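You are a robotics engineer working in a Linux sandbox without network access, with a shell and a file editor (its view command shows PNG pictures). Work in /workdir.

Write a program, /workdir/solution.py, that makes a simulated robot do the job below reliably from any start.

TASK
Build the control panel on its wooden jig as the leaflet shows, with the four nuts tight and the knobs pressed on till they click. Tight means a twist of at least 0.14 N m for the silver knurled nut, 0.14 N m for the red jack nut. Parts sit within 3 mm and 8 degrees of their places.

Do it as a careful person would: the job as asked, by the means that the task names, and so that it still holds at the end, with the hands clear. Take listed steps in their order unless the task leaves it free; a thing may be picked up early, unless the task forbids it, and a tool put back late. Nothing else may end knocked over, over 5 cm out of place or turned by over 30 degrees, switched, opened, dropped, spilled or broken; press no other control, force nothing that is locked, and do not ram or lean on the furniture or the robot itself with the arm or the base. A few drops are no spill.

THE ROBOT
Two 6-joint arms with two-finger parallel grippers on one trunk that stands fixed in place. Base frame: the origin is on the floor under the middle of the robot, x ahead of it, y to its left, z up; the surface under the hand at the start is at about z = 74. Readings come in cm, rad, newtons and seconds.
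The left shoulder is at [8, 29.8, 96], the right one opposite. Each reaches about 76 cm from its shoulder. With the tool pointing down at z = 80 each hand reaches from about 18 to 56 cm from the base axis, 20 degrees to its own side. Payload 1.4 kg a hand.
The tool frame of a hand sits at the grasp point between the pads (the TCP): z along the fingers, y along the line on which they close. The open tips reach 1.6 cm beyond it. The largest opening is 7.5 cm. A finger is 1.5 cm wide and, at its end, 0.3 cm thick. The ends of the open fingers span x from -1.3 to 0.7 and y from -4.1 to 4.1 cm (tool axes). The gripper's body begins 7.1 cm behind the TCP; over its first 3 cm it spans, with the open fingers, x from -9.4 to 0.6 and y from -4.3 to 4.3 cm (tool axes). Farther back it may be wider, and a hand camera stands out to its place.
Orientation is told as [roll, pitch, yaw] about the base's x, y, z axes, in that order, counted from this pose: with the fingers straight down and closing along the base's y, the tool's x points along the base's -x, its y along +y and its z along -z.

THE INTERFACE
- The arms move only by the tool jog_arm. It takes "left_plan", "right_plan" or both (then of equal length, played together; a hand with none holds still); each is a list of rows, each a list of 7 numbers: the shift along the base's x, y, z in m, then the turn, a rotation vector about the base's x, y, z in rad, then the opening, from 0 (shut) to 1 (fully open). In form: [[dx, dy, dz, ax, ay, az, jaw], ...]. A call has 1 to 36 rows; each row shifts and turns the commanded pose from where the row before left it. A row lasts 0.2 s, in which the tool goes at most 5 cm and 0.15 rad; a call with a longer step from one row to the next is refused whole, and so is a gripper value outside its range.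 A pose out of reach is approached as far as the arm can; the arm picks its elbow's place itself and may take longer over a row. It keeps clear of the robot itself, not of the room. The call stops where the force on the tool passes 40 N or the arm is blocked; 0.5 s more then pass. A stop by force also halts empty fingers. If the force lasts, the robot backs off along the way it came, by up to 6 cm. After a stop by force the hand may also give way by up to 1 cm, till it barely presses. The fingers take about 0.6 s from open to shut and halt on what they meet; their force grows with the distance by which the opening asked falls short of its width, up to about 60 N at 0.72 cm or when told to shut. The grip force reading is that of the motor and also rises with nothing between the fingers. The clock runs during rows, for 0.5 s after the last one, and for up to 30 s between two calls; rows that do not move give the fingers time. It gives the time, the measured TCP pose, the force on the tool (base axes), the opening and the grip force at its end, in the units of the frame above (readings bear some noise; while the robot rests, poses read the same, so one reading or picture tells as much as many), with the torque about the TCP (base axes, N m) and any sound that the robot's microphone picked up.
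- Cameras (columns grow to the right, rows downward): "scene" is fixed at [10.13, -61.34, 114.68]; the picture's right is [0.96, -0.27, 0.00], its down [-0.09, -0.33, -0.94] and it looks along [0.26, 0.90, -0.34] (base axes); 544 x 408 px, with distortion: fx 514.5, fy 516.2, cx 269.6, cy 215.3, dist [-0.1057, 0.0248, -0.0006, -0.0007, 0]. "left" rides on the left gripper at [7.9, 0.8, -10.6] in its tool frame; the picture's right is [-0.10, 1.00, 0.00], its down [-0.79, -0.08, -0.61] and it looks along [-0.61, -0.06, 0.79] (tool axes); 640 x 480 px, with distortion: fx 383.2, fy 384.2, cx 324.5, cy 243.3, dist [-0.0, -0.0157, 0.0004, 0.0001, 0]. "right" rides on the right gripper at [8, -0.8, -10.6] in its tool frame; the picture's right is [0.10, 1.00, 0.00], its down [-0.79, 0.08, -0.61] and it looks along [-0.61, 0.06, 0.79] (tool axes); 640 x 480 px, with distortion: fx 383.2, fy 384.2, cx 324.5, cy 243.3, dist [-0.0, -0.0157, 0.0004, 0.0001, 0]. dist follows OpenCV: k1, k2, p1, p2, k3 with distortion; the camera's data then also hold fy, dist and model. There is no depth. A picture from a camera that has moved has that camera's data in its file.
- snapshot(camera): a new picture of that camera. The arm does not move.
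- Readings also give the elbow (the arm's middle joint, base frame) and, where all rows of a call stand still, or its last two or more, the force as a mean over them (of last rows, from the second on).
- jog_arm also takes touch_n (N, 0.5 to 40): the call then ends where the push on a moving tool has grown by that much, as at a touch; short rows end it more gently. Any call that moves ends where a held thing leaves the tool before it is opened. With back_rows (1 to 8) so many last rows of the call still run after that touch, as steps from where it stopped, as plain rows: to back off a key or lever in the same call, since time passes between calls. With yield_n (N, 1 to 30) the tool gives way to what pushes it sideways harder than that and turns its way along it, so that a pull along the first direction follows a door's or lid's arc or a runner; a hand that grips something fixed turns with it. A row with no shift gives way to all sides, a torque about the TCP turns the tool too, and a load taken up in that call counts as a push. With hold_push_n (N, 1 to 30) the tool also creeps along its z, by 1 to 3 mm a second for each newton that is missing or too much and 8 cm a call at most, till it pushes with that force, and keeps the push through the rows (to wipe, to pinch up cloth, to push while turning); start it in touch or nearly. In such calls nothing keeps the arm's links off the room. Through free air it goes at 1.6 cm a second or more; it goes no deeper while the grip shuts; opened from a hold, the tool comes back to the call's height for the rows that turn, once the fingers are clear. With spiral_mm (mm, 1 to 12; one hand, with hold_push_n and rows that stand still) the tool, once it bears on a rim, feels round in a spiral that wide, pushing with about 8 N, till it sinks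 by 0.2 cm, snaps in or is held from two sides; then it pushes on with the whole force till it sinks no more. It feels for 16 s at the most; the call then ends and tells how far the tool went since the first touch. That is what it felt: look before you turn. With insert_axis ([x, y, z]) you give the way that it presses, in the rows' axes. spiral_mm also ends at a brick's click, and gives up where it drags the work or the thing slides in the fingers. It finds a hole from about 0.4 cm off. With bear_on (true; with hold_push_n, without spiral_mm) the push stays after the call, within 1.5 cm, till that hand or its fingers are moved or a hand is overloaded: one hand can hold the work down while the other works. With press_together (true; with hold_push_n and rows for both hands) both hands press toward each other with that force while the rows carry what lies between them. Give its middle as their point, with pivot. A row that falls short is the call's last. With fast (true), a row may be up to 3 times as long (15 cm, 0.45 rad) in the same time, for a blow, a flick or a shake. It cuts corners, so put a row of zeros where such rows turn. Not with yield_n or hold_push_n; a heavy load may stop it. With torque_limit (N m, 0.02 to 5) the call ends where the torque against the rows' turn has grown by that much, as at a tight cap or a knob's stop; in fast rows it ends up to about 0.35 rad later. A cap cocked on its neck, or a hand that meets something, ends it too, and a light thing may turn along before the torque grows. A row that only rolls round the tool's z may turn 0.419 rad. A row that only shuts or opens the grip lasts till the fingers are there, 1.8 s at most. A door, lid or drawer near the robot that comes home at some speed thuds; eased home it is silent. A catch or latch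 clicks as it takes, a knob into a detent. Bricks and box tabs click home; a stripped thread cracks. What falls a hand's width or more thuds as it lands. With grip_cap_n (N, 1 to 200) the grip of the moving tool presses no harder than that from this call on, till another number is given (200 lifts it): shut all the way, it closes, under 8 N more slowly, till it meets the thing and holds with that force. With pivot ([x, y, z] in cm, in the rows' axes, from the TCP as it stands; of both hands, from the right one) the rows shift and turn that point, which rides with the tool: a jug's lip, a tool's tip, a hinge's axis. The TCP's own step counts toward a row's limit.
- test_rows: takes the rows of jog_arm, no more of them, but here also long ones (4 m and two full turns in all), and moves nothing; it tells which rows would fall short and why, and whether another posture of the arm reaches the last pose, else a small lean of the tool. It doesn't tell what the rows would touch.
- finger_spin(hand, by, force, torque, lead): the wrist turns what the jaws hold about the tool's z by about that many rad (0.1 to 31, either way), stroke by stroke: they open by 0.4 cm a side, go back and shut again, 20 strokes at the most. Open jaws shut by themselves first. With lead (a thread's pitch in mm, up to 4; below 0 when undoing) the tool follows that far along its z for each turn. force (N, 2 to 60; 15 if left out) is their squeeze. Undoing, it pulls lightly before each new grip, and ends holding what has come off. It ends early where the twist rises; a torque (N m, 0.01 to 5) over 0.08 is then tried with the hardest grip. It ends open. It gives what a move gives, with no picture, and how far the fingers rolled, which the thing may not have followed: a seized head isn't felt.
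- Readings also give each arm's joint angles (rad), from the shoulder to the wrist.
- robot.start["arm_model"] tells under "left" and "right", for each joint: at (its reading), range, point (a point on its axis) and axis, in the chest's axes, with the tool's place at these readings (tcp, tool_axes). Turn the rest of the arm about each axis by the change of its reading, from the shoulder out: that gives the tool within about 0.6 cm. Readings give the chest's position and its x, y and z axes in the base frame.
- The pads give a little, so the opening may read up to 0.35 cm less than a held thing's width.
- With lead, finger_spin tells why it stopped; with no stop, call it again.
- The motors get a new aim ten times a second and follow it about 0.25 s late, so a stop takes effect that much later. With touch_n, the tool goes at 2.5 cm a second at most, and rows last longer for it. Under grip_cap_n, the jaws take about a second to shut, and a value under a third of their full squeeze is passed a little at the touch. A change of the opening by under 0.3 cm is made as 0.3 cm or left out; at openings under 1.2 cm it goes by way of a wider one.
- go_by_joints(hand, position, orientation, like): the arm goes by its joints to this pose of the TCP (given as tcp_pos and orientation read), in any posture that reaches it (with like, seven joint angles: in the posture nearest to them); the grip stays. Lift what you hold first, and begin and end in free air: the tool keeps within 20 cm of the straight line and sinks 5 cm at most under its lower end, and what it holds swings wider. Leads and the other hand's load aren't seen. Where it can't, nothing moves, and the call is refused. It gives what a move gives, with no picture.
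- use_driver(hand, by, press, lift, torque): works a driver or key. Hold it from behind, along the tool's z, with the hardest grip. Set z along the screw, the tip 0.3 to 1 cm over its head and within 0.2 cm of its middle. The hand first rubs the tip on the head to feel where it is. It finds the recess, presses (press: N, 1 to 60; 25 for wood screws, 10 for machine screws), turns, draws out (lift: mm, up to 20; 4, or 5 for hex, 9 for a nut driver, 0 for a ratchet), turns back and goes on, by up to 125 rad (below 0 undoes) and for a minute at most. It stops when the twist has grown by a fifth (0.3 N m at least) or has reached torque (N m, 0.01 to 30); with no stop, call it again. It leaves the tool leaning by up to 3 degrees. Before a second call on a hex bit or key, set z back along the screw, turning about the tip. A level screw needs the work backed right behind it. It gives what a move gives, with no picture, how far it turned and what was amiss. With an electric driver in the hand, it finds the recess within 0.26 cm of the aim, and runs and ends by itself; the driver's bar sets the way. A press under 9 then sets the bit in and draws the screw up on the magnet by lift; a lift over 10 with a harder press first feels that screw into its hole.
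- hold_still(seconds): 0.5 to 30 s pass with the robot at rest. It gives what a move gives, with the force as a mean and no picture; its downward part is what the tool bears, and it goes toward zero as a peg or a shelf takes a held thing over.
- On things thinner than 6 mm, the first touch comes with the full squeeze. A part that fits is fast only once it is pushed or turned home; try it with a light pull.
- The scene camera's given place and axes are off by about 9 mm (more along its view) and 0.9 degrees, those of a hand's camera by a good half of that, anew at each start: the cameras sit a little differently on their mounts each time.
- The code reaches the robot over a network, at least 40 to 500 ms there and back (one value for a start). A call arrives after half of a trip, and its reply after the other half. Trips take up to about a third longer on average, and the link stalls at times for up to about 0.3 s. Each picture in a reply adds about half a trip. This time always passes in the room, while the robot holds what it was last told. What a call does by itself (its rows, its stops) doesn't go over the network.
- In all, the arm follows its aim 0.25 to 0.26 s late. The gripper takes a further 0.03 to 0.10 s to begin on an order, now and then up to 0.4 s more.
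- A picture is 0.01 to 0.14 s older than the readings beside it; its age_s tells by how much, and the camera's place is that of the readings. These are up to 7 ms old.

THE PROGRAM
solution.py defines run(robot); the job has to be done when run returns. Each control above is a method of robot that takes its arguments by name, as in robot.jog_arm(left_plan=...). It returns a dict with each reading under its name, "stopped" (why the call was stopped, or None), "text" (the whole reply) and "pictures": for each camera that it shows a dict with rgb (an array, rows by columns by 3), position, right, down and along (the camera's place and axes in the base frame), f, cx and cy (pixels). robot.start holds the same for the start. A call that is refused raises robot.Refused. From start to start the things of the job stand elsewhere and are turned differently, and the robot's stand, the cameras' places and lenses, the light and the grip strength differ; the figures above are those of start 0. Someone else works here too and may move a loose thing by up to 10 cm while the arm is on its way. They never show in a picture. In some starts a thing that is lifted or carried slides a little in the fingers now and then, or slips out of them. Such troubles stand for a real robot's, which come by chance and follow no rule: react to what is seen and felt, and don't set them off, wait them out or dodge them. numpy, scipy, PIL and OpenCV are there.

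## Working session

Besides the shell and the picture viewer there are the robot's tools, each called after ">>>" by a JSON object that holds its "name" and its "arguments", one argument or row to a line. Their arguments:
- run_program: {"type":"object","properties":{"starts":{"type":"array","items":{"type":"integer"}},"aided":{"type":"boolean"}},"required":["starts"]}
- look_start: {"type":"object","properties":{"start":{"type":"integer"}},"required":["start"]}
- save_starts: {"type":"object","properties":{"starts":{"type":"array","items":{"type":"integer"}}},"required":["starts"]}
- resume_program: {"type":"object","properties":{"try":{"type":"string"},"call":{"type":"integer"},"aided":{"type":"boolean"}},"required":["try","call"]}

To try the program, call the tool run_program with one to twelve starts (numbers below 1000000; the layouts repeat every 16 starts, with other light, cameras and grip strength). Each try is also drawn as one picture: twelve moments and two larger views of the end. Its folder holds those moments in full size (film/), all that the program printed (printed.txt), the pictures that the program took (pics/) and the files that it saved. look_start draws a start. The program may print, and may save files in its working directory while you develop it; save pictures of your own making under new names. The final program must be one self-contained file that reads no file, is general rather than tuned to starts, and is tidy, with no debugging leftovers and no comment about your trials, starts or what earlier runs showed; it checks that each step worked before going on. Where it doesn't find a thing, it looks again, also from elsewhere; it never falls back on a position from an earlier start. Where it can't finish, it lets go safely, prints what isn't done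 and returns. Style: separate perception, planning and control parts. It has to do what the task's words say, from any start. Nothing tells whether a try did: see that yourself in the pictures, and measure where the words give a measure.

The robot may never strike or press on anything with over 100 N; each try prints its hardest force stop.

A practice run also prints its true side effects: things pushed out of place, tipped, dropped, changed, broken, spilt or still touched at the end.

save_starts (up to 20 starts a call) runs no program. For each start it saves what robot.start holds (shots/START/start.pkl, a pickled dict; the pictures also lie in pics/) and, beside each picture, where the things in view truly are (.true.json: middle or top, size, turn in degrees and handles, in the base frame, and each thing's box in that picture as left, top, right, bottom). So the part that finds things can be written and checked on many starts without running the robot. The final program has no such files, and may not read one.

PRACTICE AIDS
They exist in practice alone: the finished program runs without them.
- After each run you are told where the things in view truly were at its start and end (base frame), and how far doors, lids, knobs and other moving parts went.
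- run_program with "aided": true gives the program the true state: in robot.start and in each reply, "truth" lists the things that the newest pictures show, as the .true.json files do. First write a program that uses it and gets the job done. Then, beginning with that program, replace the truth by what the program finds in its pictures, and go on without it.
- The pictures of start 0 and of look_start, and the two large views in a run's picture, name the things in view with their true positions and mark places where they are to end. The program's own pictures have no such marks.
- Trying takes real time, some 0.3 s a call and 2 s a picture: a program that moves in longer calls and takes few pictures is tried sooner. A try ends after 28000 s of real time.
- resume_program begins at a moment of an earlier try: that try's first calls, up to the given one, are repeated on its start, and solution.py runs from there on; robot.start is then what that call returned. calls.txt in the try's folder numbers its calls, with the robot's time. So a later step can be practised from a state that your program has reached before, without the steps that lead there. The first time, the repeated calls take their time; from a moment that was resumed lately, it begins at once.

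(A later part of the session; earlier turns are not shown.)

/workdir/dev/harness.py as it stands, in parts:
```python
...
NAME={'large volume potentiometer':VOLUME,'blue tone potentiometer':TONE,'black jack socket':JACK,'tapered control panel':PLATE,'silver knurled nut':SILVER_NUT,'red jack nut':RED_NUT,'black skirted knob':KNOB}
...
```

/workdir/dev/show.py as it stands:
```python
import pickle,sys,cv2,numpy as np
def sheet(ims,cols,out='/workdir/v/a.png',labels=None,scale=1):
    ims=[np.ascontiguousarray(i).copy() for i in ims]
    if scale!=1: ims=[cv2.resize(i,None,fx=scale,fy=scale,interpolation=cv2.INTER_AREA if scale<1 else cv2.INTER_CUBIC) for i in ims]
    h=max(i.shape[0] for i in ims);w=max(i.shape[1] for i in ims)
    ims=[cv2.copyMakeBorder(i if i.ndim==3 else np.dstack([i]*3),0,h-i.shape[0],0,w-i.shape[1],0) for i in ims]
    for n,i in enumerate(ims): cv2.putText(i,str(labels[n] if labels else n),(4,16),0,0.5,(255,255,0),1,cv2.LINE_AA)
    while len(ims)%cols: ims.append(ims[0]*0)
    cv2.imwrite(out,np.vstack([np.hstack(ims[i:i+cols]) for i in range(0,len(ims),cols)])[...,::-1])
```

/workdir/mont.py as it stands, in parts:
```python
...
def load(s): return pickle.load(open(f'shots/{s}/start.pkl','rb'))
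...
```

```bash
cd /workdir; cat src/30_things.py src/40_views.py
```

```text
# ======================================================================================
# The things of the job
# ======================================================================================

TABLE = -2.5
JIG_HALF = np.array([3.9, 10.0])
JIG_CORNER = 0.52
POCKET_DEPTH = 0.6
POCKETS = np.array([[0.896, y, -POCKET_DEPTH] for y in (6.6, 2.2, -2.2, -6.6)])
POCKET_RADII = (1.266, 1.266, 1.266, 1.068)
SLOT_HALF_WIDTH, SLOT_LENGTH = 0.875, 2.46
LABEL_X = -2.796
VOL_STROKES = [[(-1.255, 0.382), (-1.017, -0.304)], [(-0.863, -0.292), (-0.623, 0.393)],
               arc((0.05, 0), (0.383, 0.412))[:, :2], [(0.763, 0.39), (0.763, -0.27)],
               [(0.88, -0.389), (1.32, -0.389)]]
TONE_STROKES = [[(-1.39, 0.286), (-0.88, 0.286)], [(-1.12, 0.18), (-1.12, -0.29)],
                arc((-0.419, 0), (0.292, 0.317))[:, :2], [(0.128, 0.1), (0.128, -0.29)],
                [(0.608, 0.29), (0.608, -0.1)], [(0.91, 0.24), (0.91, -0.24)],
                [(0.98, 0.296), (1.32, 0.296)], [(0.98, 0), (1.32, 0)], [(0.98, -0.303), (1.32, -0.303)]]
OUT_STROKES = [arc((-0.886, 0.01), (0.382, 0.411))[:, :2], [(-0.166, 0.39), (-0.166, -0.1)],
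               [(0.46, -0.1), (0.46, 0.39)], [(0.68, 0.396), (1.39, 0.396)], [(1.057, 0.24), (1.057, -0.39)]]
LABELS = [VOL_STROKES, VOL_STROKES, TONE_STROKES, OUT_STROKES]


@dataclass(frozen=True)
class Solid:
    """An upright prism: a box of half sizes `half` about `middle`, rounded off by `radius`."""
    radius: float
    low: float
    high: float
    half: tuple = (0.0, 0.0)
    middle: tuple = (0.0, 0.0)
    taper: float = 0.0

    def beside(self, points):
        offset = points[..., :2] - self.middle
        beyond = np.abs(offset) - self.half
        outside = norm(np.maximum(beyond, 0)) + np.minimum(beyond.max(-1), 0)
        return outside - self.radius - self.taper * np.clip(offset[..., 1], -self.half[1], self.half[1])

    def distance(self, points):
        beside = self.beside(points)
        above = np.maximum(points[..., 2] - self.high, self.low - points[..., 2])
        return np.hypot(np.maximum(beside, 0), np.maximum(above, 0)) + np.minimum(np.maximum(beside, above), 0)

    def blocks(self, points, eye, margin):
        """Whether the sight lines from the eye to the points pass through."""
        rise = np.maximum(eye[2] - points[:, 2], 0.01)
        enter, leave = (np.clip((z - points[:, 2]) / rise, 0, 1) for z in (self.low, self.high))
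        part = enter[:, None] + (leave - enter)[:, None] * np.linspace(0.03, 1, 12)
        spots = points[:, None] + part[..., None] * (eye - points)[:, None]
        return (self.beside(spots) < margin).any(1) & (points[:, 2] < self.high - 0.01)


@dataclass(frozen=True, eq=False)
class Kind:
    """A kind of thing. Round ones stand on their origin, with a tab toward -x if they have one."""
    name: str
    solids: tuple
    rings: tuple = ()
    radius: float = 0.0
    height: float = 0.0
    has_tab: bool = False


TAB = (Solid(0, 0.1, 0.31, (0.6, 0.8), (-1.45, 0)), Solid(0, 0.3, 0.43, (0.35, 0.7), (-2.0, 0)))
POT = dict(solids=(Solid(1.2, 0, 1.4), Solid(0.435, 1.4, 2.0), Solid(0.3, 2.0, 3.55)) + TAB,
           rings=((1.2, 0.1), (1.2, 1.4), (0.435, 1.4), (0.435, 2.0), (0.21, 3.6)), radius=1.2, height=3.6, has_tab=True)
VOLUME = Kind("volume potentiometer", **POT)
TONE = Kind("tone potentiometer", **POT)
JACK = Kind("jack socket", (Solid(0.99, 0, 1.4), Solid(0.465, 1.4, 2.1)) + TAB,
            ((0.99, 0.1), (0.99, 1.4), (0.465, 1.4), (0.465, 2.1), (0.272, 2.1)), 0.99, 2.1, True)
SILVER_NUT = Kind("silver nut", (Solid(0.85, 0, 0.8),), ((0.85, 0), (0.85, 0.8), (0.467, 0.8)), 0.85, 0.8)
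RED_NUT = Kind("red nut", (Solid(1.05, 0, 0.8),), ((1.05, 0), (1.05, 0.8), (0.463, 0.8)), 1.05, 0.8)
KNOB = Kind("knob", (Solid(1.33, 0, 0.06), Solid(0.96, 0.45, 1.8)), ((1.346, 0.05), (0.711, 1.89)), 0.96, 1.9)
PLATE_HOLES = np.array([[0.0, y, 0.0] for y in (6.6, 2.2, -2.2, -6.6)])
PLATE_THICKNESS = 0.2
PLATE = Kind("plate", (Solid(1.78, -PLATE_THICKNESS, 0, (0, 7.1), (0, -0.31), 0.0423),))
JIG = Kind("jig", (Solid(JIG_CORNER, TABLE, 0, tuple(JIG_HALF - JIG_CORNER)),))
REST = Kind("plate rest", tuple(Solid(0, TABLE, TABLE + 1.0, (2.4, 0.4), (-11.2, y)) for y in (4.5, -4.5))
            + (Solid(0, TABLE, TABLE + 0.4, (0.8, 5.6), (-11.2, 0)),))


@dataclass(eq=False)
class Thing:
    kind: Kind
    frame: np.ndarray = field(default_factory=lambda: np.eye(4))

    @property
    def place(self):
        return self.frame[:3, 3]

    def distance(self, points):
        local = carry(inverse(self.frame), points)
        return np.min([solid.distance(local) for solid in self.kind.solids], 0)


def hidden(points, eye, things, margin=0.0):
    """Which points the things hide from the eye."""
    covered = np.zeros(len(points), bool)
    for thing in things:
        back = inverse(thing.frame)
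        local, local_eye = carry(back, points), carry(back, eye)
        for solid in thing.kind.solids:
            covered |= solid.blocks(local, local_eye, margin)
    return covered


# ======================================================================================
# Perception: pictures and edges
# ======================================================================================

BRIGHT_LEFT, BRIGHT_RIGHT, DARK_LINE, ANY_STEP = 1, -1, 0, 2


@dataclass
class Edges:
    """Points on a model's edges, with direction, look and the group that each belongs to."""
    points: np.ndarray
    directions: np.ndarray
    looks: np.ndarray
    groups: np.ndarray

    @classmethod
    def of(cls, pieces):
        """From pieces (polyline, number of points, look, group)."""
        points, directions = zip(*[along(line, count) for line, count, _, _ in pieces])
        counts = [piece[1] for piece in pieces]
        return cls(np.vstack(points), np.vstack(directions),
                   np.repeat([piece[2] for piece in pieces], counts),
                   np.repeat([piece[3] for piece in pieces], counts))

    def __getitem__(self, chosen):
        return Edges(self.points[chosen], self.directions[chosen], self.looks[chosen], self.groups[chosen])


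class View:
    """A hand camera's picture, with the camera's pose (eye) and the tool's."""

    def __init__(self, shot):
        self.rgb = shot["rgb"].astype(np.float32)
        self.focal = np.array([shot["f"], shot["fy"]])
        self.middle = np.array([shot["cx"], shot["cy"]])
        self.distortion = np.array(shot["dist"], float)
        axes = Rotation.from_matrix(np.array([shot["right"], shot["down"], shot["along"]]).T)
        self.told = pose(axes.as_matrix(), shot["position"])
        self.grey = cv2.GaussianBlur(self.rgb @ np.float32([0.5, 0.5, 0]), (0, 0), 0.6)
        self.free = np.ones(self.grey.shape, np.uint8)
        self.eye = self.tool = np.eye(4)

    def pixels(self, points, eye=None):
        local = carry(inverse(self.eye if eye is None else eye), points)
        depth = np.maximum(local[..., 2], 0.5)
        x, y = local[..., 0] / depth, local[..., 1] / depth
        k1, k2, p1, p2, k3 = self.distortion
        r2 = np.minimum(x * x + y * y, 2.0)
        radial = 1 + r2 * (k1 + r2 * (k2 + r2 * k3))
        bent = [x * radial + 2 * p1 * x * y + p2 * (r2 + 2 * x * x),
                y * radial + p1 * (r2 + 2 * y * y) + 2 * p2 * x * y]
        return np.stack(bent, -1) * self.focal + self.middle

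    @staticmethod
    def sample(image, pixels):
        pixels = pixels.astype(np.float32)
        return cv2.remap(image, pixels[..., 0], pixels[..., 1], cv2.INTER_LINEAR, borderMode=cv2.BORDER_REPLICATE)

    def sees(self, pixels, rim=3):
        size = np.array(self.grey.shape[::-1])
        index = np.clip(np.round(pixels), 0, size - 1).astype(int)
        inside = ((pixels > rim) & (pixels < size - 1 - rim)).all(-1)
        return inside & (self.free[index[..., 1], index[..., 0]] > 0)

    def mask_fingers(self, mount, opening):
        self.free[:] = 1
        self.free[375:] = 0
        heights = np.array([1.6, 0.24, -1.1, -2.2, -3.5, -7.1])
        back, thick = finger_section(heights)
        for side in (1, -1):
            corners = np.array([[(x, side * (opening / 2 + y), z) for x in (b, FINGER_FRONT) for y in (0, t)]
                                for z, b, t in zip(heights, back, thick)])
            pixels = np.round(self.pixels(corners, mount)).astype(np.int32)
            for k in range(len(heights) - 1):
                cv2.fillConvexPoly(self.free, cv2.convexHull(pixels[k:k + 2].reshape(-1, 2)), 0)
        self.free = cv2.erode(self.free, np.ones((7, 7), np.uint8))

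    def project(self, edges, eye):
        """Edge points in the picture and the normals to their left."""
        pixels = self.pixels(edges.points, eye)
        ahead = unit(self.pixels(edges.points + 0.02 * edges.directions, eye) - pixels)
        return pixels, np.stack([ahead[:, 1], -ahead[:, 0]], -1)

    def search(self, pixels, normals, looks, reach):
        """The best matching edge within reach of each pixel along its normal, and its strength."""
        steps = np.arange(-reach - 3, reach + 3.01, 0.5)
        spots = pixels[:, None] + steps[None, :, None] * normals[:, None]
        sideways = normals[:, None, ::-1] * [1, -1]
        if (looks == ANY_STEP).all():
            line = sum(self.sample(self.rgb, spots + k * sideways) for k in (-1, 0, 1)) / 3
            response = norm(line[:, 8:-4] - line[:, 4:-8]) * 0.75
        else:
            line = sum(self.sample(self.grey, spots + k * sideways) for k in (-1, 0, 1)) / 3
            response = np.where(looks[:, None] == DARK_LINE, (line[:, 2:-10] + line[:, 10:-2]) / 2 - line[:, 6:-6],
                                (line[:, 8:-4] - line[:, 4:-8]) * looks[:, None])
        steps = steps[7:-7]
        peaks = (response[:, 1:-1] >= response[:, 2:]) & (response[:, 1:-1] >= response[:, :-2])
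        best = np.argmax(peaks * response[:, 1:-1] * np.exp(-0.8 * (steps / reach) ** 2), 1)
        row = np.arange(len(best))
        before, top, after = (response[row, best + k] for k in range(3))
        found = peaks[row, best] & (top > 0)
        offset = steps[best] + 0.25 * (before - after) / np.minimum(before - 2 * top + after, -1e-6) * found
        return pixels + offset[:, None] * normals, np.where(found, top, 0)


@dataclass
class Fit:
    """The outcome of laying a model's edges on pictures."""
    frame: np.ndarray
    values: np.ndarray
    information: np.ndarray
    groups: np.ndarray
    matched: np.ndarray

    def share(self, *groups):
        chosen = np.isin(self.groups, groups) if groups else np.ones(len(self.groups), bool)
        return self.matched[chosen].sum() / (chosen.sum() + 2)


def fit_edges(views, edges_in, frame_of, information, reaches, guess=None, strong=40.0):
    """Moves a model till its edges lie on those in the views.

    frame_of(values) is the model's pose, with values zero by prior; edges_in(view, frame, reach)
    gives the edges to look for. Bright things bleed over their edges, so a swell is fitted too.
    """
    count = len(information)
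    values = np.r_[np.zeros(count) if guess is None else guess, 0.0]
    prior = np.pad(information, (0, 1))
    prior[-1, -1] = 0.3 ** -2
    for reach in reaches:
        frame, found = frame_of(values[:count]), []
        for view in views:
            edges = edges_in(view, frame, reach)
            pixels, normals = view.project(edges, inverse(frame) @ view.eye)
            seen = view.sees(pixels)
            if seen.sum() >= 4:
                edges, normals = edges[seen], normals[seen]
                found.append((view, edges, normals) + view.search(pixels[seen], normals, edges.looks, reach))
        if not found:
            return Fit(frame, values[:count], information, np.zeros(0, int), np.zeros(0, bool))
        strength = np.concatenate([entry[4] for entry in found])
        weights = np.clip(strength / strong, 0, 1) ** 2 * (strength > 0.2 * strong)

        def misfit(trial):
            back = inverse(frame_of(trial[:count]))
            return np.concatenate([((view.pixels(edges.points, back @ view.eye) - targets) * normals).sum(1)
                                   - trial[-1] * (edges.looks % 2 * edges.looks)
                                   for view, edges, normals, targets, _ in found])

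        values, total = least_squares(misfit, values, 0 * values, prior, weights, max(0.7, 0.6 * reach))
    matched = (np.abs(misfit(values)) < 0.9) & (weights > 0.08)
    return Fit(frame_of(values[:count]), values[:count], inverse(inverse(total)[:count, :count]),
               np.concatenate([entry[1].groups for entry in found]), matched)


# ======================================================================================
# Perception: the fingers and the jig
# ======================================================================================

def finger_edges(opening):
    """The outline of both fingers as their own camera sees it, in the tool's frame."""
    pieces = []
    back, thick = FINGER_BACK[:4], FINGER_THICKNESS[:4]
    lines = [([(FINGER_FRONT, 0.05, TIP), (FINGER_FRONT, thick[0][0] - 0.05, TIP)], 8),
             ([(back[0][0], 0, TIP), (FINGER_FRONT - 0.05, 0, TIP)], 8)]
    for k in range(3):
        lines.append(([(x, 0, z) for x, z in (back[k + 1], back[k])], 12))
        lines.append(([(FINGER_FRONT, y, z) for y, z in thick[k:k + 2]], 16))
    for side in (1, -1):
        pieces += [((np.array(line) + [0, opening / 2 + 0.013, 0]) * [1, side, 1], count, side, side)
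                   for line, count in lines]
    return Edges.of(pieces)


def find_mount(view, nominal):
    """How the camera sits on the hand, from a picture of the open fingers."""
    edges = finger_edges(FULL_OPENING)
    information = spread([0.4] * 3, [0.006] * 3)
    view.eye = nominal
    pixels, normals = view.project(edges, nominal)
    image = cv2.GaussianBlur(np.log(view.rgb.max(2) + 20), (0, 0), 1.5)
    slides = np.stack(np.meshgrid(*[np.arange(-52, 53, 1.5)] * 2), -1).reshape(-1, 1, 2)
    near_tip = edges.points[:, 2] > 0.3
    for side in (1, -1):
        own = edges.groups == side
        outward = 4 * normals[own] * edges.looks[own, None]
        step = view.sample(image, pixels[own] + slides + outward) - view.sample(image, pixels[own] + slides - outward)
        pixels[own] += slides[(step.clip(-0.7, 0.7) @ (1 + 2 * near_tip[own])).argmax()]
    guess, _ = least_squares(lambda six: (view.pixels(edges.points, twist(six) @ nominal) - pixels)[near_tip].ravel() / 4,
                             np.zeros(6), np.zeros(6), information, rounds=3)
    return fit_edges([view], lambda *_: edges, lambda six: inverse(twist(six)), information, (8, 5, 3, 2, 2), guess, 30)


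OUTLINE, LETTERS, FIRST_POCKET = 0, 1, 2


def jig_edges():
    (long_x, long_y), pieces = JIG_HALF, []
    inner = JIG_HALF - JIG_CORNER
    for k, corner in enumerate([(1, 1), (-1, 1), (-1, -1), (1, -1)]):
        pieces.append((arc(inner * corner, JIG_CORNER, k * np.pi / 2, (k + 1) * np.pi / 2), 4, BRIGHT_LEFT, OUTLINE))
    for side in (1, -1):
        pieces.append((side * np.array([(long_x, -inner[1]), (long_x, inner[1])]), 80, BRIGHT_LEFT, OUTLINE))
        pieces.append((side * np.array([(inner[0], long_y), (-inner[0], long_y)]), 30, BRIGHT_LEFT, OUTLINE))
    for k, ((x, y, _), radius, strokes) in enumerate(zip(POCKETS, POCKET_RADII, LABELS)):
        half, end = SLOT_HALF_WIDTH, x - SLOT_LENGTH
        sweep, neck = np.pi - np.arcsin(half / radius) - 0.1, x - np.sqrt(radius ** 2 - half ** 2) - 0.1
        rim = [(arc((x, y), radius, -sweep, sweep), 28), ([(neck, y + half), (end + 0.1, y + half)], 7),
               ([(end, y + half - 0.1), (end, y - half + 0.1)], 7), ([(end + 0.1, y - half), (neck, y - half)], 7)]
        pieces += [(line, count, BRIGHT_RIGHT, FIRST_POCKET + k) for line, count in rim]
        for stroke in map(np.array, strokes):
            pieces.append((np.c_[LABEL_X + stroke[:, 1], y - stroke[:, 0]], 12 if len(stroke) > 2 else 4,
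                           DARK_LINE, LETTERS))
    return Edges.of(pieces)


JIG_EDGES = jig_edges()


def track_jig(view, doubt, covers=()):
    """Corrects the view's pose on the jig's edges. Gives the tool's covariance, or None."""
    tool, eye = view.tool, view.eye
    shown = JIG_EDGES[~hidden(JIG_EDGES.points, eye[:3, 3], covers, margin=0.15)]

    def edges_in(_view, _frame, reach):
        return shown[(shown.groups == OUTLINE) | (reach < 5) | ((shown.groups != LETTERS) & (reach < 8))]

    def frame_of(six):
        return tool @ inverse(twist(six)) @ inverse(tool)

    pixels = 383 * doubt / norm(eye[:3, 3])
    reaches = [reach for reach in (32, 20, 12, 7) if reach < 3.5 * pixels] + [4, 3, 2]
    fit = fit_edges([view], edges_in, frame_of, spread([doubt] * 3, [0.06 * doubt] * 3), reaches)
    inner = fit.share(*range(LETTERS, FIRST_POCKET + 4))
    if fit.matched.sum() < 70 or fit.share(OUTLINE) < 0.55 or inner < 0.4:
        return None
    view.eye, view.tool = inverse(fit.frame) @ eye, inverse(fit.frame) @ tool
    return inverse(fit.information)


def jig_guesses(view):
    """Poses, in the view's frame of reference, where a block of wood of the jig's size lies on the mat."""
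    cell = 0.3
    ground = np.stack(np.meshgrid(np.arange(-25, 30, cell), np.arange(-40, 40, cell), [TABLE / 2], indexing="ij"), -1)
    ground = ground[:, :, 0]
    pixels = view.pixels(ground)
    seen, colour = view.sees(pixels), view.sample(view.rgb, pixels)
    if seen.sum() < 2000:
        return []
    warmth = (colour[..., 0] - colour[..., 2]) / (colour[..., 0] + colour[..., 2] + 20)
    wood = np.clip((warmth - np.percentile(warmth[seen], 8) - 0.08) / 0.12, 0, 1)
    wood = ((2 * wood - 1) * seen).astype(np.float32)
    grid = np.stack(np.meshgrid(np.arange(-36, 37) * cell, np.arange(-48, 49) * cell, indexing="ij"), -1)
    yaws, scores = np.radians(np.arange(-27, 28, 3)), []
    for yaw in yaws:
        beyond = (np.abs(grid @ turn_about(2, yaw)[:2, :2]) - JIG_HALF).max(-1)
        inside, around = beyond < 0, (beyond > 0.6) & (beyond < 2.6)
        means = [cv2.filter2D(wood, -1, (part / part.sum()).astype(np.float32), borderType=cv2.BORDER_CONSTANT)
                 for part in (inside, around)]
        scores.append(means[0].clip(0) * (-means[1]).clip(0))
    scores, guesses = np.array(scores), []
    while len(guesses) < 3 and scores.max() > 0.12:
        k, i, j = np.unravel_index(scores.argmax(), scores.shape)
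        guesses.append(upright(np.r_[ground[i, j, :2], 0], yaws[k]))
        scores[:, max(i - 8, 0):i + 9, max(j - 8, 0):j + 9] = 0
    return guesses


def find_jig(view):
    """Looks for the jig anywhere in the view; as track_jig."""
    eye, tool = view.eye, view.tool
    for guess in jig_guesses(view):
        view.eye, view.tool = inverse(guess) @ eye, inverse(guess) @ tool
        covariance = track_jig(view, 1.5)
        if covariance is not None:
            return covariance
    view.eye, view.tool = eye, tool
    return None
```

```bash
cd /workdir; cat src/45_parts.py src/70_arm.py; cat dev/lib.py dev/harness.py
```

```text
# ======================================================================================
# Perception: the loose parts
# ======================================================================================

FLANK, TAB_EDGE = 10, 11


def fixed_edges(kind):
    """The edges of a part that don't depend on where it is seen from."""
    if kind is PLATE:
        body = kind.solids[0]
        wide, narrow = body.middle[1] + body.half[1], body.middle[1] - body.half[1]
        flare = np.arcsin(body.taper)
        head = arc((0, wide), body.radius + body.taper * body.half[1], -flare, np.pi + flare)
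        tail = arc((0, narrow), body.radius - body.taper * body.half[1], np.pi + flare, 2 * np.pi - flare)
        lines = [(head, 30, 0), (tail, 24, 1), ([head[-1], tail[0]], 50, 2), ([tail[-1], head[0]], 50, 3)]
        lines += [(arc(hole, 0.51), 16, 4 + k) for k, hole in enumerate(PLATE_HOLES)]
    else:
        lines = [(arc((0, 0), radius, z=z), 36 if radius > 0.6 else 20, k) for k, (radius, z) in enumerate(kind.rings)]
    if kind.has_tab:
        lines += [([(-1.0, y, 0.31), (-2.05, y, 0.31)], 5, TAB_EDGE) for y in (0.8, -0.8)]
        for y in (-0.552, 0, 0.552):
            lines += [([(-1.7, y + s, 0.43), (-2.3, y + s, 0.43)], 3, TAB_EDGE) for s in (0.15, -0.15)]
            lines += [([(x, y - 0.07, 0.43), (x, y + 0.07, 0.43)], 2, TAB_EDGE) for x in (-1.645, -2.355)]
    return Edges.of([(line, count, ANY_STEP, group) for line, count, group in lines])


ROUND_KINDS = (VOLUME, TONE, JACK, SILVER_NUT, RED_NUT, KNOB)
FIXED_EDGES = {kind: fixed_edges(kind) for kind in ROUND_KINDS + (PLATE,)}


def part_edges(kind, frame, eye, covers=()):
    """The edges of a part that can be seen from the eye."""
    local = carry(inverse(frame), eye)
    edges, flanks = FIXED_EDGES[kind], []
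    for solid in kind.solids:
        if solid.half == (0, 0) and solid.high - solid.low > 0.35 and norm(local[:2]) > 2:
            swing = np.arccos(solid.radius / norm(local[:2]))
            for angle in np.arctan2(local[1], local[0]) + np.array([swing, -swing]):
                spot = solid.radius * np.cos(angle), solid.radius * np.sin(angle)
                flanks.append(([spot + (solid.low,), spot + (solid.high,)], 6, ANY_STEP, FLANK))
    if flanks:
        edges = Edges(*(np.concatenate(pair) for pair in zip(vars(edges).values(), vars(Edges.of(flanks)).values())))
    edges = edges[~hidden(edges.points, local, [Thing(kind)], margin=-0.02)]
    return edges[~hidden(carry(frame, edges.points), eye, covers, margin=0.05)]


def fit_part(kind, frame, views, information, reaches, covers=()):
    """Fits a part's pose; the prior is on its shift and turn in its own frame."""
    return fit_edges(views, lambda view, now, _: part_edges(kind, now, view.eye[:3, 3], covers),
                     lambda six: frame @ twist(six), information, reaches)


# ======================================================================================
# Control: one arm
# ======================================================================================

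class Arm:
    """Moves one hand to true poses over the jig and takes its pictures."""

    def __init__(self, robot, side, state):
        self.robot, self.side, self.state = robot, side, state
        self.linkage = Linkage(side, state["chest position"])
        self.calibration = Calibration(self.linkage)
        self.jaw = self.opening
        self.play = np.zeros(3)
        self.drift = np.zeros(3)
        self.aim, self.lag = self.told, np.zeros(6)

    def reading(self, name):
        return self.state[f"{self.side}_{name}"]

    @property
    def told(self):
        """The tool's pose as the robot tells it."""
        axes = Rotation.from_euler("xyz", self.reading("orientation")).as_matrix() @ np.diag([-1.0, 1, -1])
        return pose(axes, self.reading("tcp_pos"))

    @property
    def q(self):
        return self.linkage.backward(self.told)

    @property
    def tool(self):
        return shift(*self.drift) @ self.calibration.forward(self.q, self.play)[0]

    @property
    def opening(self):
        return self.reading("opening")

    @property
    def force(self):
        return np.array(self.state.get(f"{self.side}_mean force", self.reading("contact_force")))

    def jog(self, joints, openings=None, touching=False, **options):
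        """Plays joint readings, one a row. Tells why it stopped, if it did.

        The soft arm rests a little off its aim; that lag is learnt in free air and allowed for.
        """
        before = self.q
        aims = self.linkage.forward(np.atleast_2d(joints) + self.lag)[0]
        openings = np.broadcast_to(self.jaw if openings is None else openings, len(aims))
        stopped = None
        for first in range(0, len(aims), 36):
            stopped = stopped or self.send(aims[first:first + 36], openings[first:first + 36], **options)
        if stopped:
            self.aim = self.linkage.forward(self.q + self.lag)[0]
        elif not touching:
            share = np.clip(np.abs(self.q - before).max() / 0.3, 0.4, 0.8)
            self.lag += share * (self.linkage.backward(self.aim) - self.q - self.lag)
        return stopped

    def send(self, aims, openings, **options):
        before, poses = self.q, np.concatenate([self.aim[None], aims])
        swings = Rotation.from_matrix(poses[1:, :3, :3] @ np.swapaxes(poses[:-1, :3, :3], 1, 2)).as_rotvec()
        rows = np.c_[np.diff(poses[:, :3, 3], axis=0) / 100, swings, np.clip(openings / FULL_OPENING, 0, 1)]
        rows[np.abs(rows) < 1e-9] = 0
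        reply = self.robot.jog_arm(**{f"{self.side}_plan": rows.tolist()}, **options)
        self.state.clear()
        self.state.update(reply)
        self.aim, self.jaw = aims[-1], openings[-1]
        self.play = np.clip(self.play + (self.q - before)[Calibration.LOOSE_JOINTS] / 0.002, -1, 1)
        return reply["stopped"]

    def joints_for(self, tools):
        """Readings at which the tool has these poses, one after the other."""
        tools = shift(*-self.drift) @ tools
        way = np.diff(self.calibration.backward(tools, self.play), axis=0, prepend=self.q[None])
        play, plays = self.play, []
        for step in way[:, Calibration.LOOSE_JOINTS]:
            play = np.clip(play + step / 0.002, -1, 1)
            plays.append(play)
        return self.calibration.backward(tools, np.array(plays))

    def move(self, target, step=2.0, **options):
        """Goes straight to the target, so many cm a row."""
        gap = untwist(inverse(self.tool) @ target)
        count = int(max(1, np.ceil(norm(gap[:3]) / step), np.ceil(norm(gap[3:]) / 0.1)))
        return self.jog(self.joints_for(blend(self.tool, target, count)), **options)

    def settle(self, target, tolerance=0.05, tries=3):
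        for _ in range(tries):
            if norm(self.tool[:3, 3] - target[:3, 3]) < tolerance:
                break
            self.move(target)

    def swing_to(self, joints):
        """Goes by even joint motion."""
        start, count = self.q, 1
        while True:
            way = start + (joints - start) * np.linspace(0, 1, count + 1)[:, None]
            poses = self.linkage.forward(way)[0]
            steps = untwist(inverse(poses[:-1]) @ poses[1:])
            if norm(steps[:, :3]).max() < 3.5 and norm(steps[:, 3:]).max() < 0.13:
                return self.jog(way[1:])
            count += 1

    def set_jaw(self, opening, **options):
        self.send(self.aim[None], np.array([opening], float), **options)

    def wait(self, rows=3):
        self.send(np.tile(self.aim, (rows, 1, 1)), np.full(rows, self.jaw))

    def snapshot(self):
        view = View(self.robot.snapshot(camera=self.side)["pictures"][self.side])
        view.tool = self.tool
        view.eye = view.tool @ self.calibration.mount
        view.mask_fingers(self.calibration.mount, self.opening)
        return view

    def look(self, covers=()):
        """Takes a picture, and corrects the arm's calibration if the jig is in it."""
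        view, known = self.snapshot(), len(self.calibration.sightings)
        covariance = track_jig(view, 1.0 if known < 6 else 0.3, covers) if known else find_jig(view)
        view.on_jig = covariance is not None
        if view.on_jig:
            self.calibration.learn(self.q, self.play, view.eye, covariance)
            self.drift = np.zeros(3)
            expected = self.tool
            gain = 0.05 ** 2 * inverse(0.05 ** 2 * np.eye(3) + covariance[:3, :3])
            self.drift = expected[:3, :3] @ gain @ (inverse(expected) @ view.tool)[:3, 3]
        return view


import glob,sys,pickle,time,os
sys.path.insert(0,'/workdir/dev')
from show import sheet
for _f in sorted(glob.glob('/workdir/src/[0-9]*.py')): exec(compile(open(_f).read(),_f,'exec'))
np.set_printoptions(precision=3,suppress=True,linewidth=200)
def draw(v,pts,scale=1,col=(0,255,0),im=None,r=1):
    if im is None: im=cv2.resize(v.rgb.clip(0,255).astype(np.uint8),None,fx=scale,fy=scale,interpolation=cv2.INTER_CUBIC)
    for u in v.pixels(pts).reshape(-1,2):
        if abs(u).max()<2000: cv2.circle(im,tuple(np.round(((u+.5)*scale-.5)*16).astype(int)),int(r*12),col,-1,cv2.LINE_AA,4)
    return im
exec(compile(open('/workdir/dev/harness.py').read(),'harness.py','exec'))
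# development only: records calls, lets an experiment script run with the sources
import os,re,copy
TRUEJIG={1:(38.1,5.0),7:(38.1,-10),14:(48.1,0)}
NAME={'large volume potentiometer':VOLUME,'blue tone potentiometer':TONE,'black jack socket':JACK,'tapered control panel':PLATE,'silver knurled nut':SILVER_NUT,'red jack nut':RED_NUT,'black skirted knob':KNOB}
KINDS={k.name:k for k in ROUND_KINDS+(PLATE,JIG,REST)}
def _kind(n): return KINDS[n]
import copyreg; copyreg.pickle(Kind,lambda k:(_kind,(k.name,)))
class Spy:
    def __init__(s,r): s.r=r;s.n=0;s.start=r.start;s.Refused=r.Refused;s.truth=r.start.get('truth');s.pics=0;s.verbose=False
    def __getattr__(s,name):
        if name.startswith('__'): raise AttributeError(name)
        f=getattr(s.r,name)
        def call(**k):
            x=f(**k);s.n+=1
            if x.get('truth') is not None: s.truth=x['truth']
            if name=='snapshot': s.pics+=1
            if x.get('stopped'): print(f'[{s.n}] stopped:',x['stopped'])
            extra=[l for l in x.get('text','').split('\n') if l and not re.match(r'(left|right|time|chest|truth)',l)]
            if extra and name!='snapshot' and not x.get('stopped'): print(f'[{s.n}]',' | '.join(extra)[:300])
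            return x
        return call
    def __reduce__(s): return (_nospy,())
def _nospy(): return None
def layout(): return int(re.search(r'start(\d+)',os.getcwd()).group(1))
def truth_things(truth,jig):
    out=[]
    for t in truth:
        k=NAME.get(t['name'])
        if k is None: continue
        c=np.array(t['centre'])-np.r_[jig,76.5];a=np.radians(t.get('yaw',0)+90)
        if k.has_tab: c[:2]+=(.68 if k is JACK else .58)*np.array([np.cos(a),np.sin(a)])
        c[2]+=.1 if k is PLATE else -k.height/2
        out.append(Thing(k,upright(c,a)))
    return out
def deg(x): return np.degrees(x).round(1)
def sv(name,v,*pts,crop=None,scale=2):
    im=None
    for p,c in zip(pts,[(0,255,0),(255,0,255),(255,255,0)]*9): im=draw(v,p,scale,c,im)
    if im is None: im=draw(v,np.zeros((0,3)),scale)
    if crop: im=im[crop[1]*scale:crop[3]*scale,crop[0]*scale:crop[2]*scale]
    cv2.imwrite(name+'.png',im[...,::-1])
```

```bash
cd /workdir; cat dev/exp.py; cat sh.py; cat solution.py; ls src/00* 2>/dev/null && cat src/00*
```

```text
from lib import *
def goto(a,T):
    a.swing_to(a.joints_for(T[None])[0]);a.settle(T,.1,2)
def boot(robot,side):
    st=dict(robot.start);A={s:Arm(robot,s,st) for s in('left','right')}
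    for s,a in A.items(): a.swing_to(a.linkage.backward(pose(hand_turn(0),(27,-42*a.linkage.sense,96))))
    a=A[side];sg=-a.linkage.sense;pics=[]
    for p,t in(((30,20*sg,96),0),((30,8*sg,96),10),((38,4*sg,96),10)):
        a.swing_to(a.linkage.backward(pose(hand_turn(0,np.radians(t)),p)));pics.append(robot.snapshot(camera=side)['pictures'][side])
    f=find_mount(View(dict(pics[0],rgb=np.mean([p['rgb'] for p in pics],0))),a.linkage.mount);a.calibration.set_mount(f.values,f.information)
    v=a.look();print('jig',v.on_jig,a.calibration.values[:3])
    for yaw,t,h,y in((0,0,12,0),(-50,10,9,2),(-90,0,11,0),(30,15,8,2),(-20,-8,8,-3),(-70,20,8,-2),(0,10,6,3),(-30,0,6,0)):
        R=hand_turn(np.radians(yaw*sg),np.radians(t));cam=R@[7.9,0,-10.6];d=R@[-.37,0,.93]
        T=pose(R,np.array([0,y*sg,0])-d*(h+cam[2])/-d[2]-cam)
        if a.calibration.slack(a.calibration.backward(T))<.03: continue
        goto(a,T);b=a.tool;v=a.look();print('cal',v.on_jig,(v.tool-b)[:3,3],a.drift)
    return A
def keep(robot,name,obj): pickle.dump(obj,open(f'/workdir/dev/ck_{name}.pkl','wb'));print('CHECKPOINT',name,'call',robot.n)
def restore(robot,name):
    o=pickle.load(open(f'/workdir/dev/ck_{name}.pkl','rb'))
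    for a in o['A'].values(): a.robot=robot
    return o
def st(a,tag=''): print(f'{tag:10s}',a.robot.n,'p',a.tool[:3,3].round(2),'aim-told',((a.aim-a.told)[:3,3]).round(2),'F',a.force.round(1),'M',a.reading('wrist_torque'),'o',a.opening,a.reading('finger_force'))
def grasp_pose(th,yaw,tilt,tipz):
    R=hand_turn(np.radians(yaw),np.radians(tilt));return pose(R,th.place+[0,0,tipz]-R@[-.1,0,TIP])
def pick(a,th,yaw,tilt,tipz,cap=20,tag='p',width=None):
    k=th.kind;a.jaw=(width or 2*k.radius)+1.6
    goto(a,shift(z=6)@grasp_pose(th,yaw,tilt,tipz));H=shift(z=k.height+.6-tipz)@grasp_pose(th,yaw,tilt,tipz);a.move(H);a.settle(H)
    v=a.look();f=fit_part(k,th.frame,[v],spread(.3,.3,.05,.003,.003,.1 if k.has_tab else .001),(8,5,3,2));print('fit',f.values,f.share(),v.on_jig);th.frame=f.frame
    G=grasp_pose(th,yaw,tilt,tipz);a.move(shift(z=.5)@G,step=1);a.move(G);a.settle(G);st(a,'at grasp')
    held=inverse(a.tool)@th.frame;held[1,3]=0
    a.set_jaw(0,grip_cap_n=cap);st(a,'shut')
    a.move(shift(z=5.5)@G);v=a.look();held=inhand(a,v,k,held,tag)
    return held
def inhand(a,v,k,held,tag):
    f=fit_part(k,v.tool@held,[v],spread(.1,.1,.06,.02,.02,.05 if k.has_tab else .001),(5,3,2,2));print('inhand',tag,f.values[:3],deg(f.values[3:]),f.share(),'y',(inverse(v.tool)@f.frame)[1,3].round(3))
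    sv(tag,v,carry(f.frame,part_edges(k,f.frame,v.eye[:3,3]).points),crop=(220,110,420,270),scale=3)
    return inverse(v.tool)@f.frame
def bring(a,k,held,seat,gap,tag,off=(0,0)):
    T=lambda z:shift(off[0],off[1],z)@seat@inverse(held)
    goto(a,T(gap+3));a.move(T(gap+.3));v=a.look();held=inhand(a,v,k,held,tag);a.move(T(gap));a.settle(T(gap),.04,4)
    print('part at',(a.tool@held)[:3,3]-seat[:3,3],deg(untwist(inverse(seat)@a.tool@held)[3:]))
    return held,T
def inhand(a,v,k,held,tag):
    fs=[fit_part(k,v.tool@held@upright((0,0,0),y),[v],spread(.08,.08,.03,.01,.01,.1 if k.has_tab else .001),(5,3,2,2)) for y in ((0,-.14,.14,-.28,.28) if k.has_tab else (0,))]
    f=max(fs,key=lambda f:f.share(TAB_EDGE));d=untwist(inverse(v.tool@held)@f.frame)
    print('inhand',tag,d[:3].round(2),deg(d[3:]),round(f.share(),2),round(f.share(TAB_EDGE),2),'y',(inverse(v.tool)@f.frame)[1,3].round(3))
    sv(tag,v,carry(f.frame,part_edges(k,f.frame,v.eye[:3,3]).points),crop=(220,110,420,270),scale=3)
    return inverse(v.tool)@f.frame
def circle(a,seat,held,z,r,yaw=0.,n=16):
    t=np.arange(1,n+1)/n;rr=r*np.sin(np.pi*t)**.5*(t<1)
    P=seat@upright(np.c_[rr*np.cos(4*np.pi*t),rr*np.sin(4*np.pi*t),z+0*t],yaw*np.sin(6*np.pi*t))@inverse(held)
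    return a.jog(a.joints_for(P),touching=True)
def part(a,held,seat,tag): d=untwist(inverse(seat)@a.tool@held);print(f'  {tag:8s}',a.robot.n,d[:3].round(2),deg(d[3:]),'F',a.force.round(1),'M',a.reading('wrist_torque'),a.opening);return d
def spin(a,axis,held,y0,y1,z0,z1,**k):
    n=int(np.ceil(abs(y1-y0)/.12));t=np.arange(1,n+1)/n
    return a.jog(a.joints_for(upright(np.c_[axis[0]+0*t,axis[1]+0*t,z0+(z1-z0)*t],y0+(y1-y0)*t)@inverse(held)),**k)
def nutfit(a,k,axis,tag,cov=()):
    v=a.look(cov);fs=[fit_part(k,upright((axis[0],axis[1],z)),[v],spread(.03,.03,.2,.02,.02,.001),(4,3,2),cov) for z in(1.05,1.25,1.45)];f=max(fs,key=lambda f:f.share())
    print('  seen nut',v.on_jig,f.frame[:3,3]-[axis[0],axis[1],0],deg(lean(f.frame)),round(f.share(),2));sv(tag,v,carry(f.frame,part_edges(k,f.frame,v.eye[:3,3]).points),crop=(220,110,420,270),scale=3)
    return f.frame
def tz(a,near):
    T=truth_things(a.robot.truth,(38.1,5));t=min(T,key=lambda t:norm(t.place-near)+9*(t.kind not in(SILVER_NUT,RED_NUT,KNOB)));return t.place,deg(heading(t.frame))
def restore(robot,name,n=0,fresh=False):
    o=pickle.load(open(f'/workdir/dev/ck_{name}.pkl','rb'));robot.n=n
    for a in o['A'].values():
        a.robot=robot
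        if fresh: a.state.update(robot.start);a.aim=a.linkage.forward(a.q+a.lag)[0]
    return o
def holdat(tilt,tipz,x=.1):
    R=hand_turn(0,np.radians(tilt));return inverse(pose(R,np.array([0,0,tipz])-R@[x,0,TIP]))
import sys,glob,cv2
sys.path.insert(0,'/workdir/dev')
from show import sheet
d=sorted(glob.glob('/workdir/runs/*'))[-1] if sys.argv[1]=='-' else glob.glob('/workdir/runs/'+sys.argv[1])[0]
fs=[f for p in sys.argv[4:] for f in sorted(glob.glob(f'{d}/{p}.*g'))]
sheet([cv2.imread(f)[...,::-1] for f in fs],int(sys.argv[2]),labels=[f.split('/')[-1][:-4] for f in fs],scale=float(sys.argv[3]))
import sys; sys.path.insert(0,'/workdir/dev')
from exp import *
def run(robot):
    robot=Spy(robot);c=restore(robot,'e',410);A=c['A'];things=c['things'];a=A['left'];cov=things[:5];t0=time.time()
    a.move(shift(z=3)@a.tool)
    th=things[10];th.frame=upright(th.place,np.radians(-30));held=pick(a,th,-30,0,.55,tag='k0',cap=45);ax=POCKETS[0,:2]
    seat=upright((*ax,3.0),-.5);held,T=bring(a,th.kind,held,seat,.3,'k1',(.1,0))
    for z in np.arange(0,-3.2,-.2):
        a.move(T(z),step=.3,touching=True);part(a,held,seat,f'down{z:.1f}')
        if a.force[2]>30: break
    v=a.look(cov);inhand(a,v,KNOB,held,'k2');print('   truth',tz(a,seat[:3,3]))
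    a.move(T(-1),touching=True);a.set_jaw(3.5);a.move(T(2.5));v=a.look(cov);sv('k3',v,crop=(220,70,420,230),scale=3);print('   truth',tz(a,seat[:3,3]));a.move(T(6))
    th=things[8];th.frame=upright(th.place,np.radians(-30));held=pick(a,th,-30,25,.3,tag='n0',cap=20);ax=POCKETS[3,:2]
    a.move(shift(z=3)@a.tool)
    seat=upright((*ax,1.0),0);held,T=bring(a,th.kind,held,seat,1.1,'n1',(.15,0))
    for z in(.8,.6,.4):a.move(T(z),step=.3,touching=True);part(a,held,seat,f'down{z}')
    print(time.time()-t0);z=1.45
    for i in range(22):
        s=spin(a,ax,held,0,-2.0,z,z-.03,touching=True,torque_limit=.25);d=part(a,held,seat,f'turn{i}');y=d[5]
        a.set_jaw(2.9);z=1.7 if i==0 else max(z-.035,1.0)
        if i in(0,1,8) or s: nutfit(a,th.kind,ax,f'm{i:02}');print('   truth',tz(a,seat[:3,3]))
        held=holdat(25,.35);spin(a,ax,held,y,0,z,z)
        if s and y>-.6: break
        a.set_jaw(0,grip_cap_n=20 if i<14 else 45)
    a.set_jaw(2.9);a.move(shift(z=6)@a.tool);print(time.time()-t0)
```

View /workdir/start0/pics/000_scene.png

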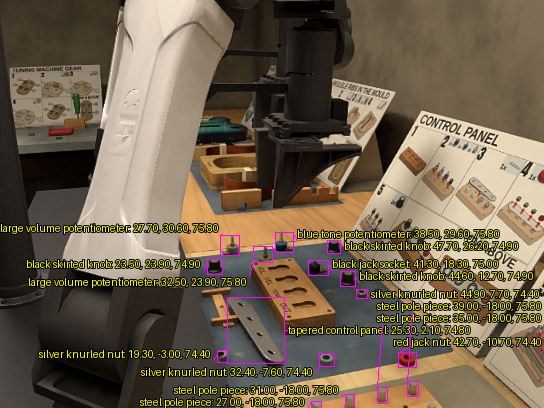

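```bash
cd /workdir; cat dev/base0.py | head -30; cat dev/show.py; ls shots shots/0 shots/0/pics; cat shots/3/pics/*right*.true.json | head -c 2500
```

```text
import numpy as np, pickle, time
from scipy.spatial.transform import Rotation as Rot
DOWN=np.diag([-1.,1,-1]); J=[0,1,3,4,5,6]
JIG={0:(33,8),1:(38,3),2:(43,5),3:(43,-10),4:(38,-5),5:(44,-1),6:(48,0),7:(39,-10),8:(43,-5),9:(38,-4),10:(38,10),11:(33,-10),12:(38,10),13:(48,5),14:(49,2),15:(33,6)}
def rod(v): return Rot.from_rotvec(v).as_matrix()
def log(R): return Rot.from_matrix(R).as_rotvec()
def tool(yaw,tilt=0,side=0): return rod([0,0,np.radians(yaw)])@rod([0,-np.radians(tilt),0])@rod([np.radians(side),0,0])@DOWN
class K:
    def __init__(s,m):
        s.a=np.array(m['axis'])[J]; s.a/=np.linalg.norm(s.a,axis=1)[:,None]; s.p=np.array(m['point'])[J]+[0,0,96]; s.at=np.array(m['at'])[J]
        s.R=Rot.from_matrix(np.array(m['tool_axes']).T).as_matrix(); s.t=np.array(m['tcp'])+[0,0,96]; s.lim=np.array(m['range'])[J]
    def fk(s,q):
        R=np.eye(3);t=np.zeros(3);A=[];P=[]
        for a,p,d in zip(s.a,s.p,q-s.at):
            A.append(R@a);P.append(R@p+t)
            r=rod(a*d); t=R@(p-r@p)+t;R=R@r
        return R@s.R,R@s.t+t,np.array(A),np.array(P)
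    def ik(s,R,p,q=None):
        q=np.array([0.3,.5,1.3,1.2,1.57,0]) if q is None else q
        for i in range(60):
            Rr,pp,A,P=s.fk(q)
            e=np.r_[p-pp,20*log(R@Rr.T)]
            if np.abs(e).max()<0.01: return q
            Jm=np.vstack([np.cross(A,pp-P).T,20*A.T])
            d=np.linalg.solve(Jm.T@Jm+0.05*np.eye(6),Jm.T@e); d*=min(1,0.4/np.abs(d).max())
            q=np.clip(q+d,s.lim[:,0]+.04,s.lim[:,1]-.04)
            q[2]=max(q[2],0.4)
        return None
LOG=[]
class Arm:
import pickle,sys,cv2,numpy as np
def sheet(ims,cols,out='/workdir/v/a.png',labels=None,scale=1):
    ims=[np.ascontiguousarray(i).copy() for i in ims]
    if scale!=1: ims=[cv2.resize(i,None,fx=scale,fy=scale,interpolation=cv2.INTER_AREA if scale<1 else cv2.INTER_CUBIC) for i in ims]
    h=max(i.shape[0] for i in ims);w=max(i.shape[1] for i in ims)
    ims=[cv2.copyMakeBorder(i if i.ndim==3 else np.dstack([i]*3),0,h-i.shape[0],0,w-i.shape[1],0) for i in ims]
    for n,i in enumerate(ims): cv2.putText(i,str(labels[n] if labels else n),(4,16),0,0.5,(255,255,0),1,cv2.LINE_AA)
    while len(ims)%cols: ims.append(ims[0]*0)
    cv2.imwrite(out,np.vstack([np.hstack(ims[i:i+cols]) for i in range(0,len(ims),cols)])[...,::-1])
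shots:
0
1
10
11
12
13
14
15
2
3
4
5
6
7
8
9

shots/0:
pics
start.pkl

shots/0/pics:
000_left.json
000_left.png
000_left.true.json
000_right.json
000_right.png
000_right.true.json
000_scene.json
000_scene.png
000_scene.true.json
{"time_s": 0.0, "things": [{"name": "large volume potentiometer", "centre": [52.7, 6.1, 75.8], "size": [2.4, 3.5, 3.6], "yaw": 16.0, "tilt": 0, "foot_top_z": [74.0, 77.6], "box": [567, 270, 608, 303]}, {"name": "large volume potentiometer", "centre": [33.6, 7.1, 75.8], "size": [2.4, 3.5, 3.6], "yaw": -55.0, "tilt": 0, "foot_top_z": [74.0, 77.6]}, {"name": "blue tone potentiometer", "centre": [58.9, -7.8, 75.8], "size": [2.4, 3.5, 3.6], "yaw": 53.0, "tilt": 0, "foot_top_z": [74.0, 77.6]}, {"name": "black jack socket", "centre": [47.4, -23.5, 75.0], "size": [2.0, 3.3, 2.1], "yaw": -172.0, "tilt": 0, "foot_top_z": [74.0, 76.1], "box": [299, 217, 333, 241]}, {"name": "tapered control panel", "centre": [35.9, -14.7, 74.7], "size": [17.7, 4.1, 0.2], "yaw": -85.0, "tilt": 18, "foot_top_z": [73.8, 75.5], "box": [318, 92, 537, 137]}, {"name": "silver knurled nut", "centre": [28.7, 0.8, 74.4], "size": [1.8, 1.7, 0.8], "yaw": -7.0, "tilt": 0, "foot_top_z": [74.0, 74.8], "box": [635, 18, 652, 45]}, {"name": "silver knurled nut", "centre": [27.8, -22.6, 74.4], "size": [1.8, 1.7, 0.8], "yaw": 11.0, "tilt": 0, "foot_top_z": [74.0, 74.8], "box": [321, -7, 346, 15]}, {"name": "silver knurled nut", "centre": [52.3, -6.4, 74.4], "size": [1.8, 1.7, 0.8], "yaw": -44.0, "tilt": 0, "foot_top_z": [74.0, 74.8]}, {"name": "red jack nut", "centre": [33.8, -1.7, 74.4], "size": [2.2, 2.1, 0.8], "yaw": -20.0, "tilt": 0, "foot_top_z": [74.0, 74.8], "box": [572, 85, 605, 116]}, {"name": "black skirted knob", "centre": [51.3, -1.2, 74.9], "size": [2.7, 2.7, 1.8], "yaw": -22.0, "tilt":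 0, "foot_top_z": [74.0, 75.8], "box": [508, 256, 537, 283]}, {"name": "black skirted knob", "centre": [28.1, -27.9, 74.9], "size": [2.7, 2.7, 1.8], "yaw": -126.0, "tilt": 0, "foot_top_z": [74.0, 75.8], "box": [243, -7, 280, 22]}, {"name": "black skirted knob", "centre": [47.7, -30.2, 74.9], "size": [2.7, 2.7, 1.8], "yaw": -158.0, "tilt": 0, "foot_top_z": [74.0, 75.8], "box": [238, 212, 264, 242]}, {"name": "steel pole piece", "centre": [37.0, -38.0, 75.8], "size": [1.0, 1.0, 2.1], "yaw": -90.0, "tilt": 0, "foot_top_z": [74.8, 76.9], "box": [133, 116, 152, 133]}, {"name": "steel pole piece", "centre": [41.0, -38.0, 75.8], "size": [1.0, 1.0, 2.1], "yaw": -90.0, "tilt": 0, "foot_top_z": [74.8, 76.9], "box": [145, 161, 162, 177]}, {"name": "steel pole piece", "centre": [45.0, -38.0, 75.8], "size": [1.0, 1.0, 2.1], "yaw": -90.0, "tilt": 0, "foot_top_z": [74.8, 76.9], "box": [155, 200, 170, 216]}, {"name": "steel 
```

```bash
cd /workdir; df -h . | tail -1; ls runs/012_start1/pics | head -8; ls runs/012_start1/pics | wc -l; du -sh runs; cat > dev/r1.py <<'E'
from lib import *
import json
for s in range(16):
    T={}
    for f in glob.glob(f'/workdir/shots/{s}/pics/*.true.json'):
        for t in json.load(open(f))['things']:
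            if t['name'] in NAME: T[tuple(t['centre'])]=t
    out=[]
    for c,t in T.items():
        d=min(np.hypot(c[0]-6,c[1]-30),np.hypot(c[0]-6,c[1]+30))
        if d>52 or d<22 or c[0]<23: out.append(f"{NAME[t['name']].name[:4]}({c[0]:.0f},{c[1]:.0f}) d{d:.0f}")
    print(s,len(T),' '.join(out))
E
cd dev; python r1.py
```

```text
/dev/vda        252G  1.9G   80G   3% /
473_left.json
473_left.png
481_left.json
481_left.png
485_left.json
485_left.png
506_left.json
506_left.png
26
391M	runs
0 12 volu(28,31) d22 silv(19,-3) d30 knob(24,24) d19
1 12 red (53,2) d54
2 12 knob(52,-1) d55 knob(58,6) d57
3 12 volu(53,6) d52 tone(59,-8) d57 knob(51,-1) d54
4 12 volu(55,8) d53 volu(53,-2) d55 silv(27,-29) d21
5 12 jack(59,15) d56 silv(55,-0) d57 knob(56,-7) d55
6 12 volu(59,9) d57 tone(60,-4) d60 red (54,9) d52 knob(54,-4) d55 knob(56,-14) d53
7 12 volu(56,2) d57 jack(53,7) d53
8 12 volu(51,1) d54 knob(57,-14) d54
9 12 volu(51,-2) d53 silv(22,-26) d17 knob(53,5) d53
10 12 red (23,24) d18
11 11 knob(24,-25) d19
12 11 knob(27,28) d21
13 11 volu(55,4) d55 tone(60,-1) d61 jack(64,10) d61 red (56,14) d52
14 12 tone(59,12) d56 silv(53,8) d52 knob(60,-15) d56
15 12 tone(19,25) d14 plat(19,12) d22
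```

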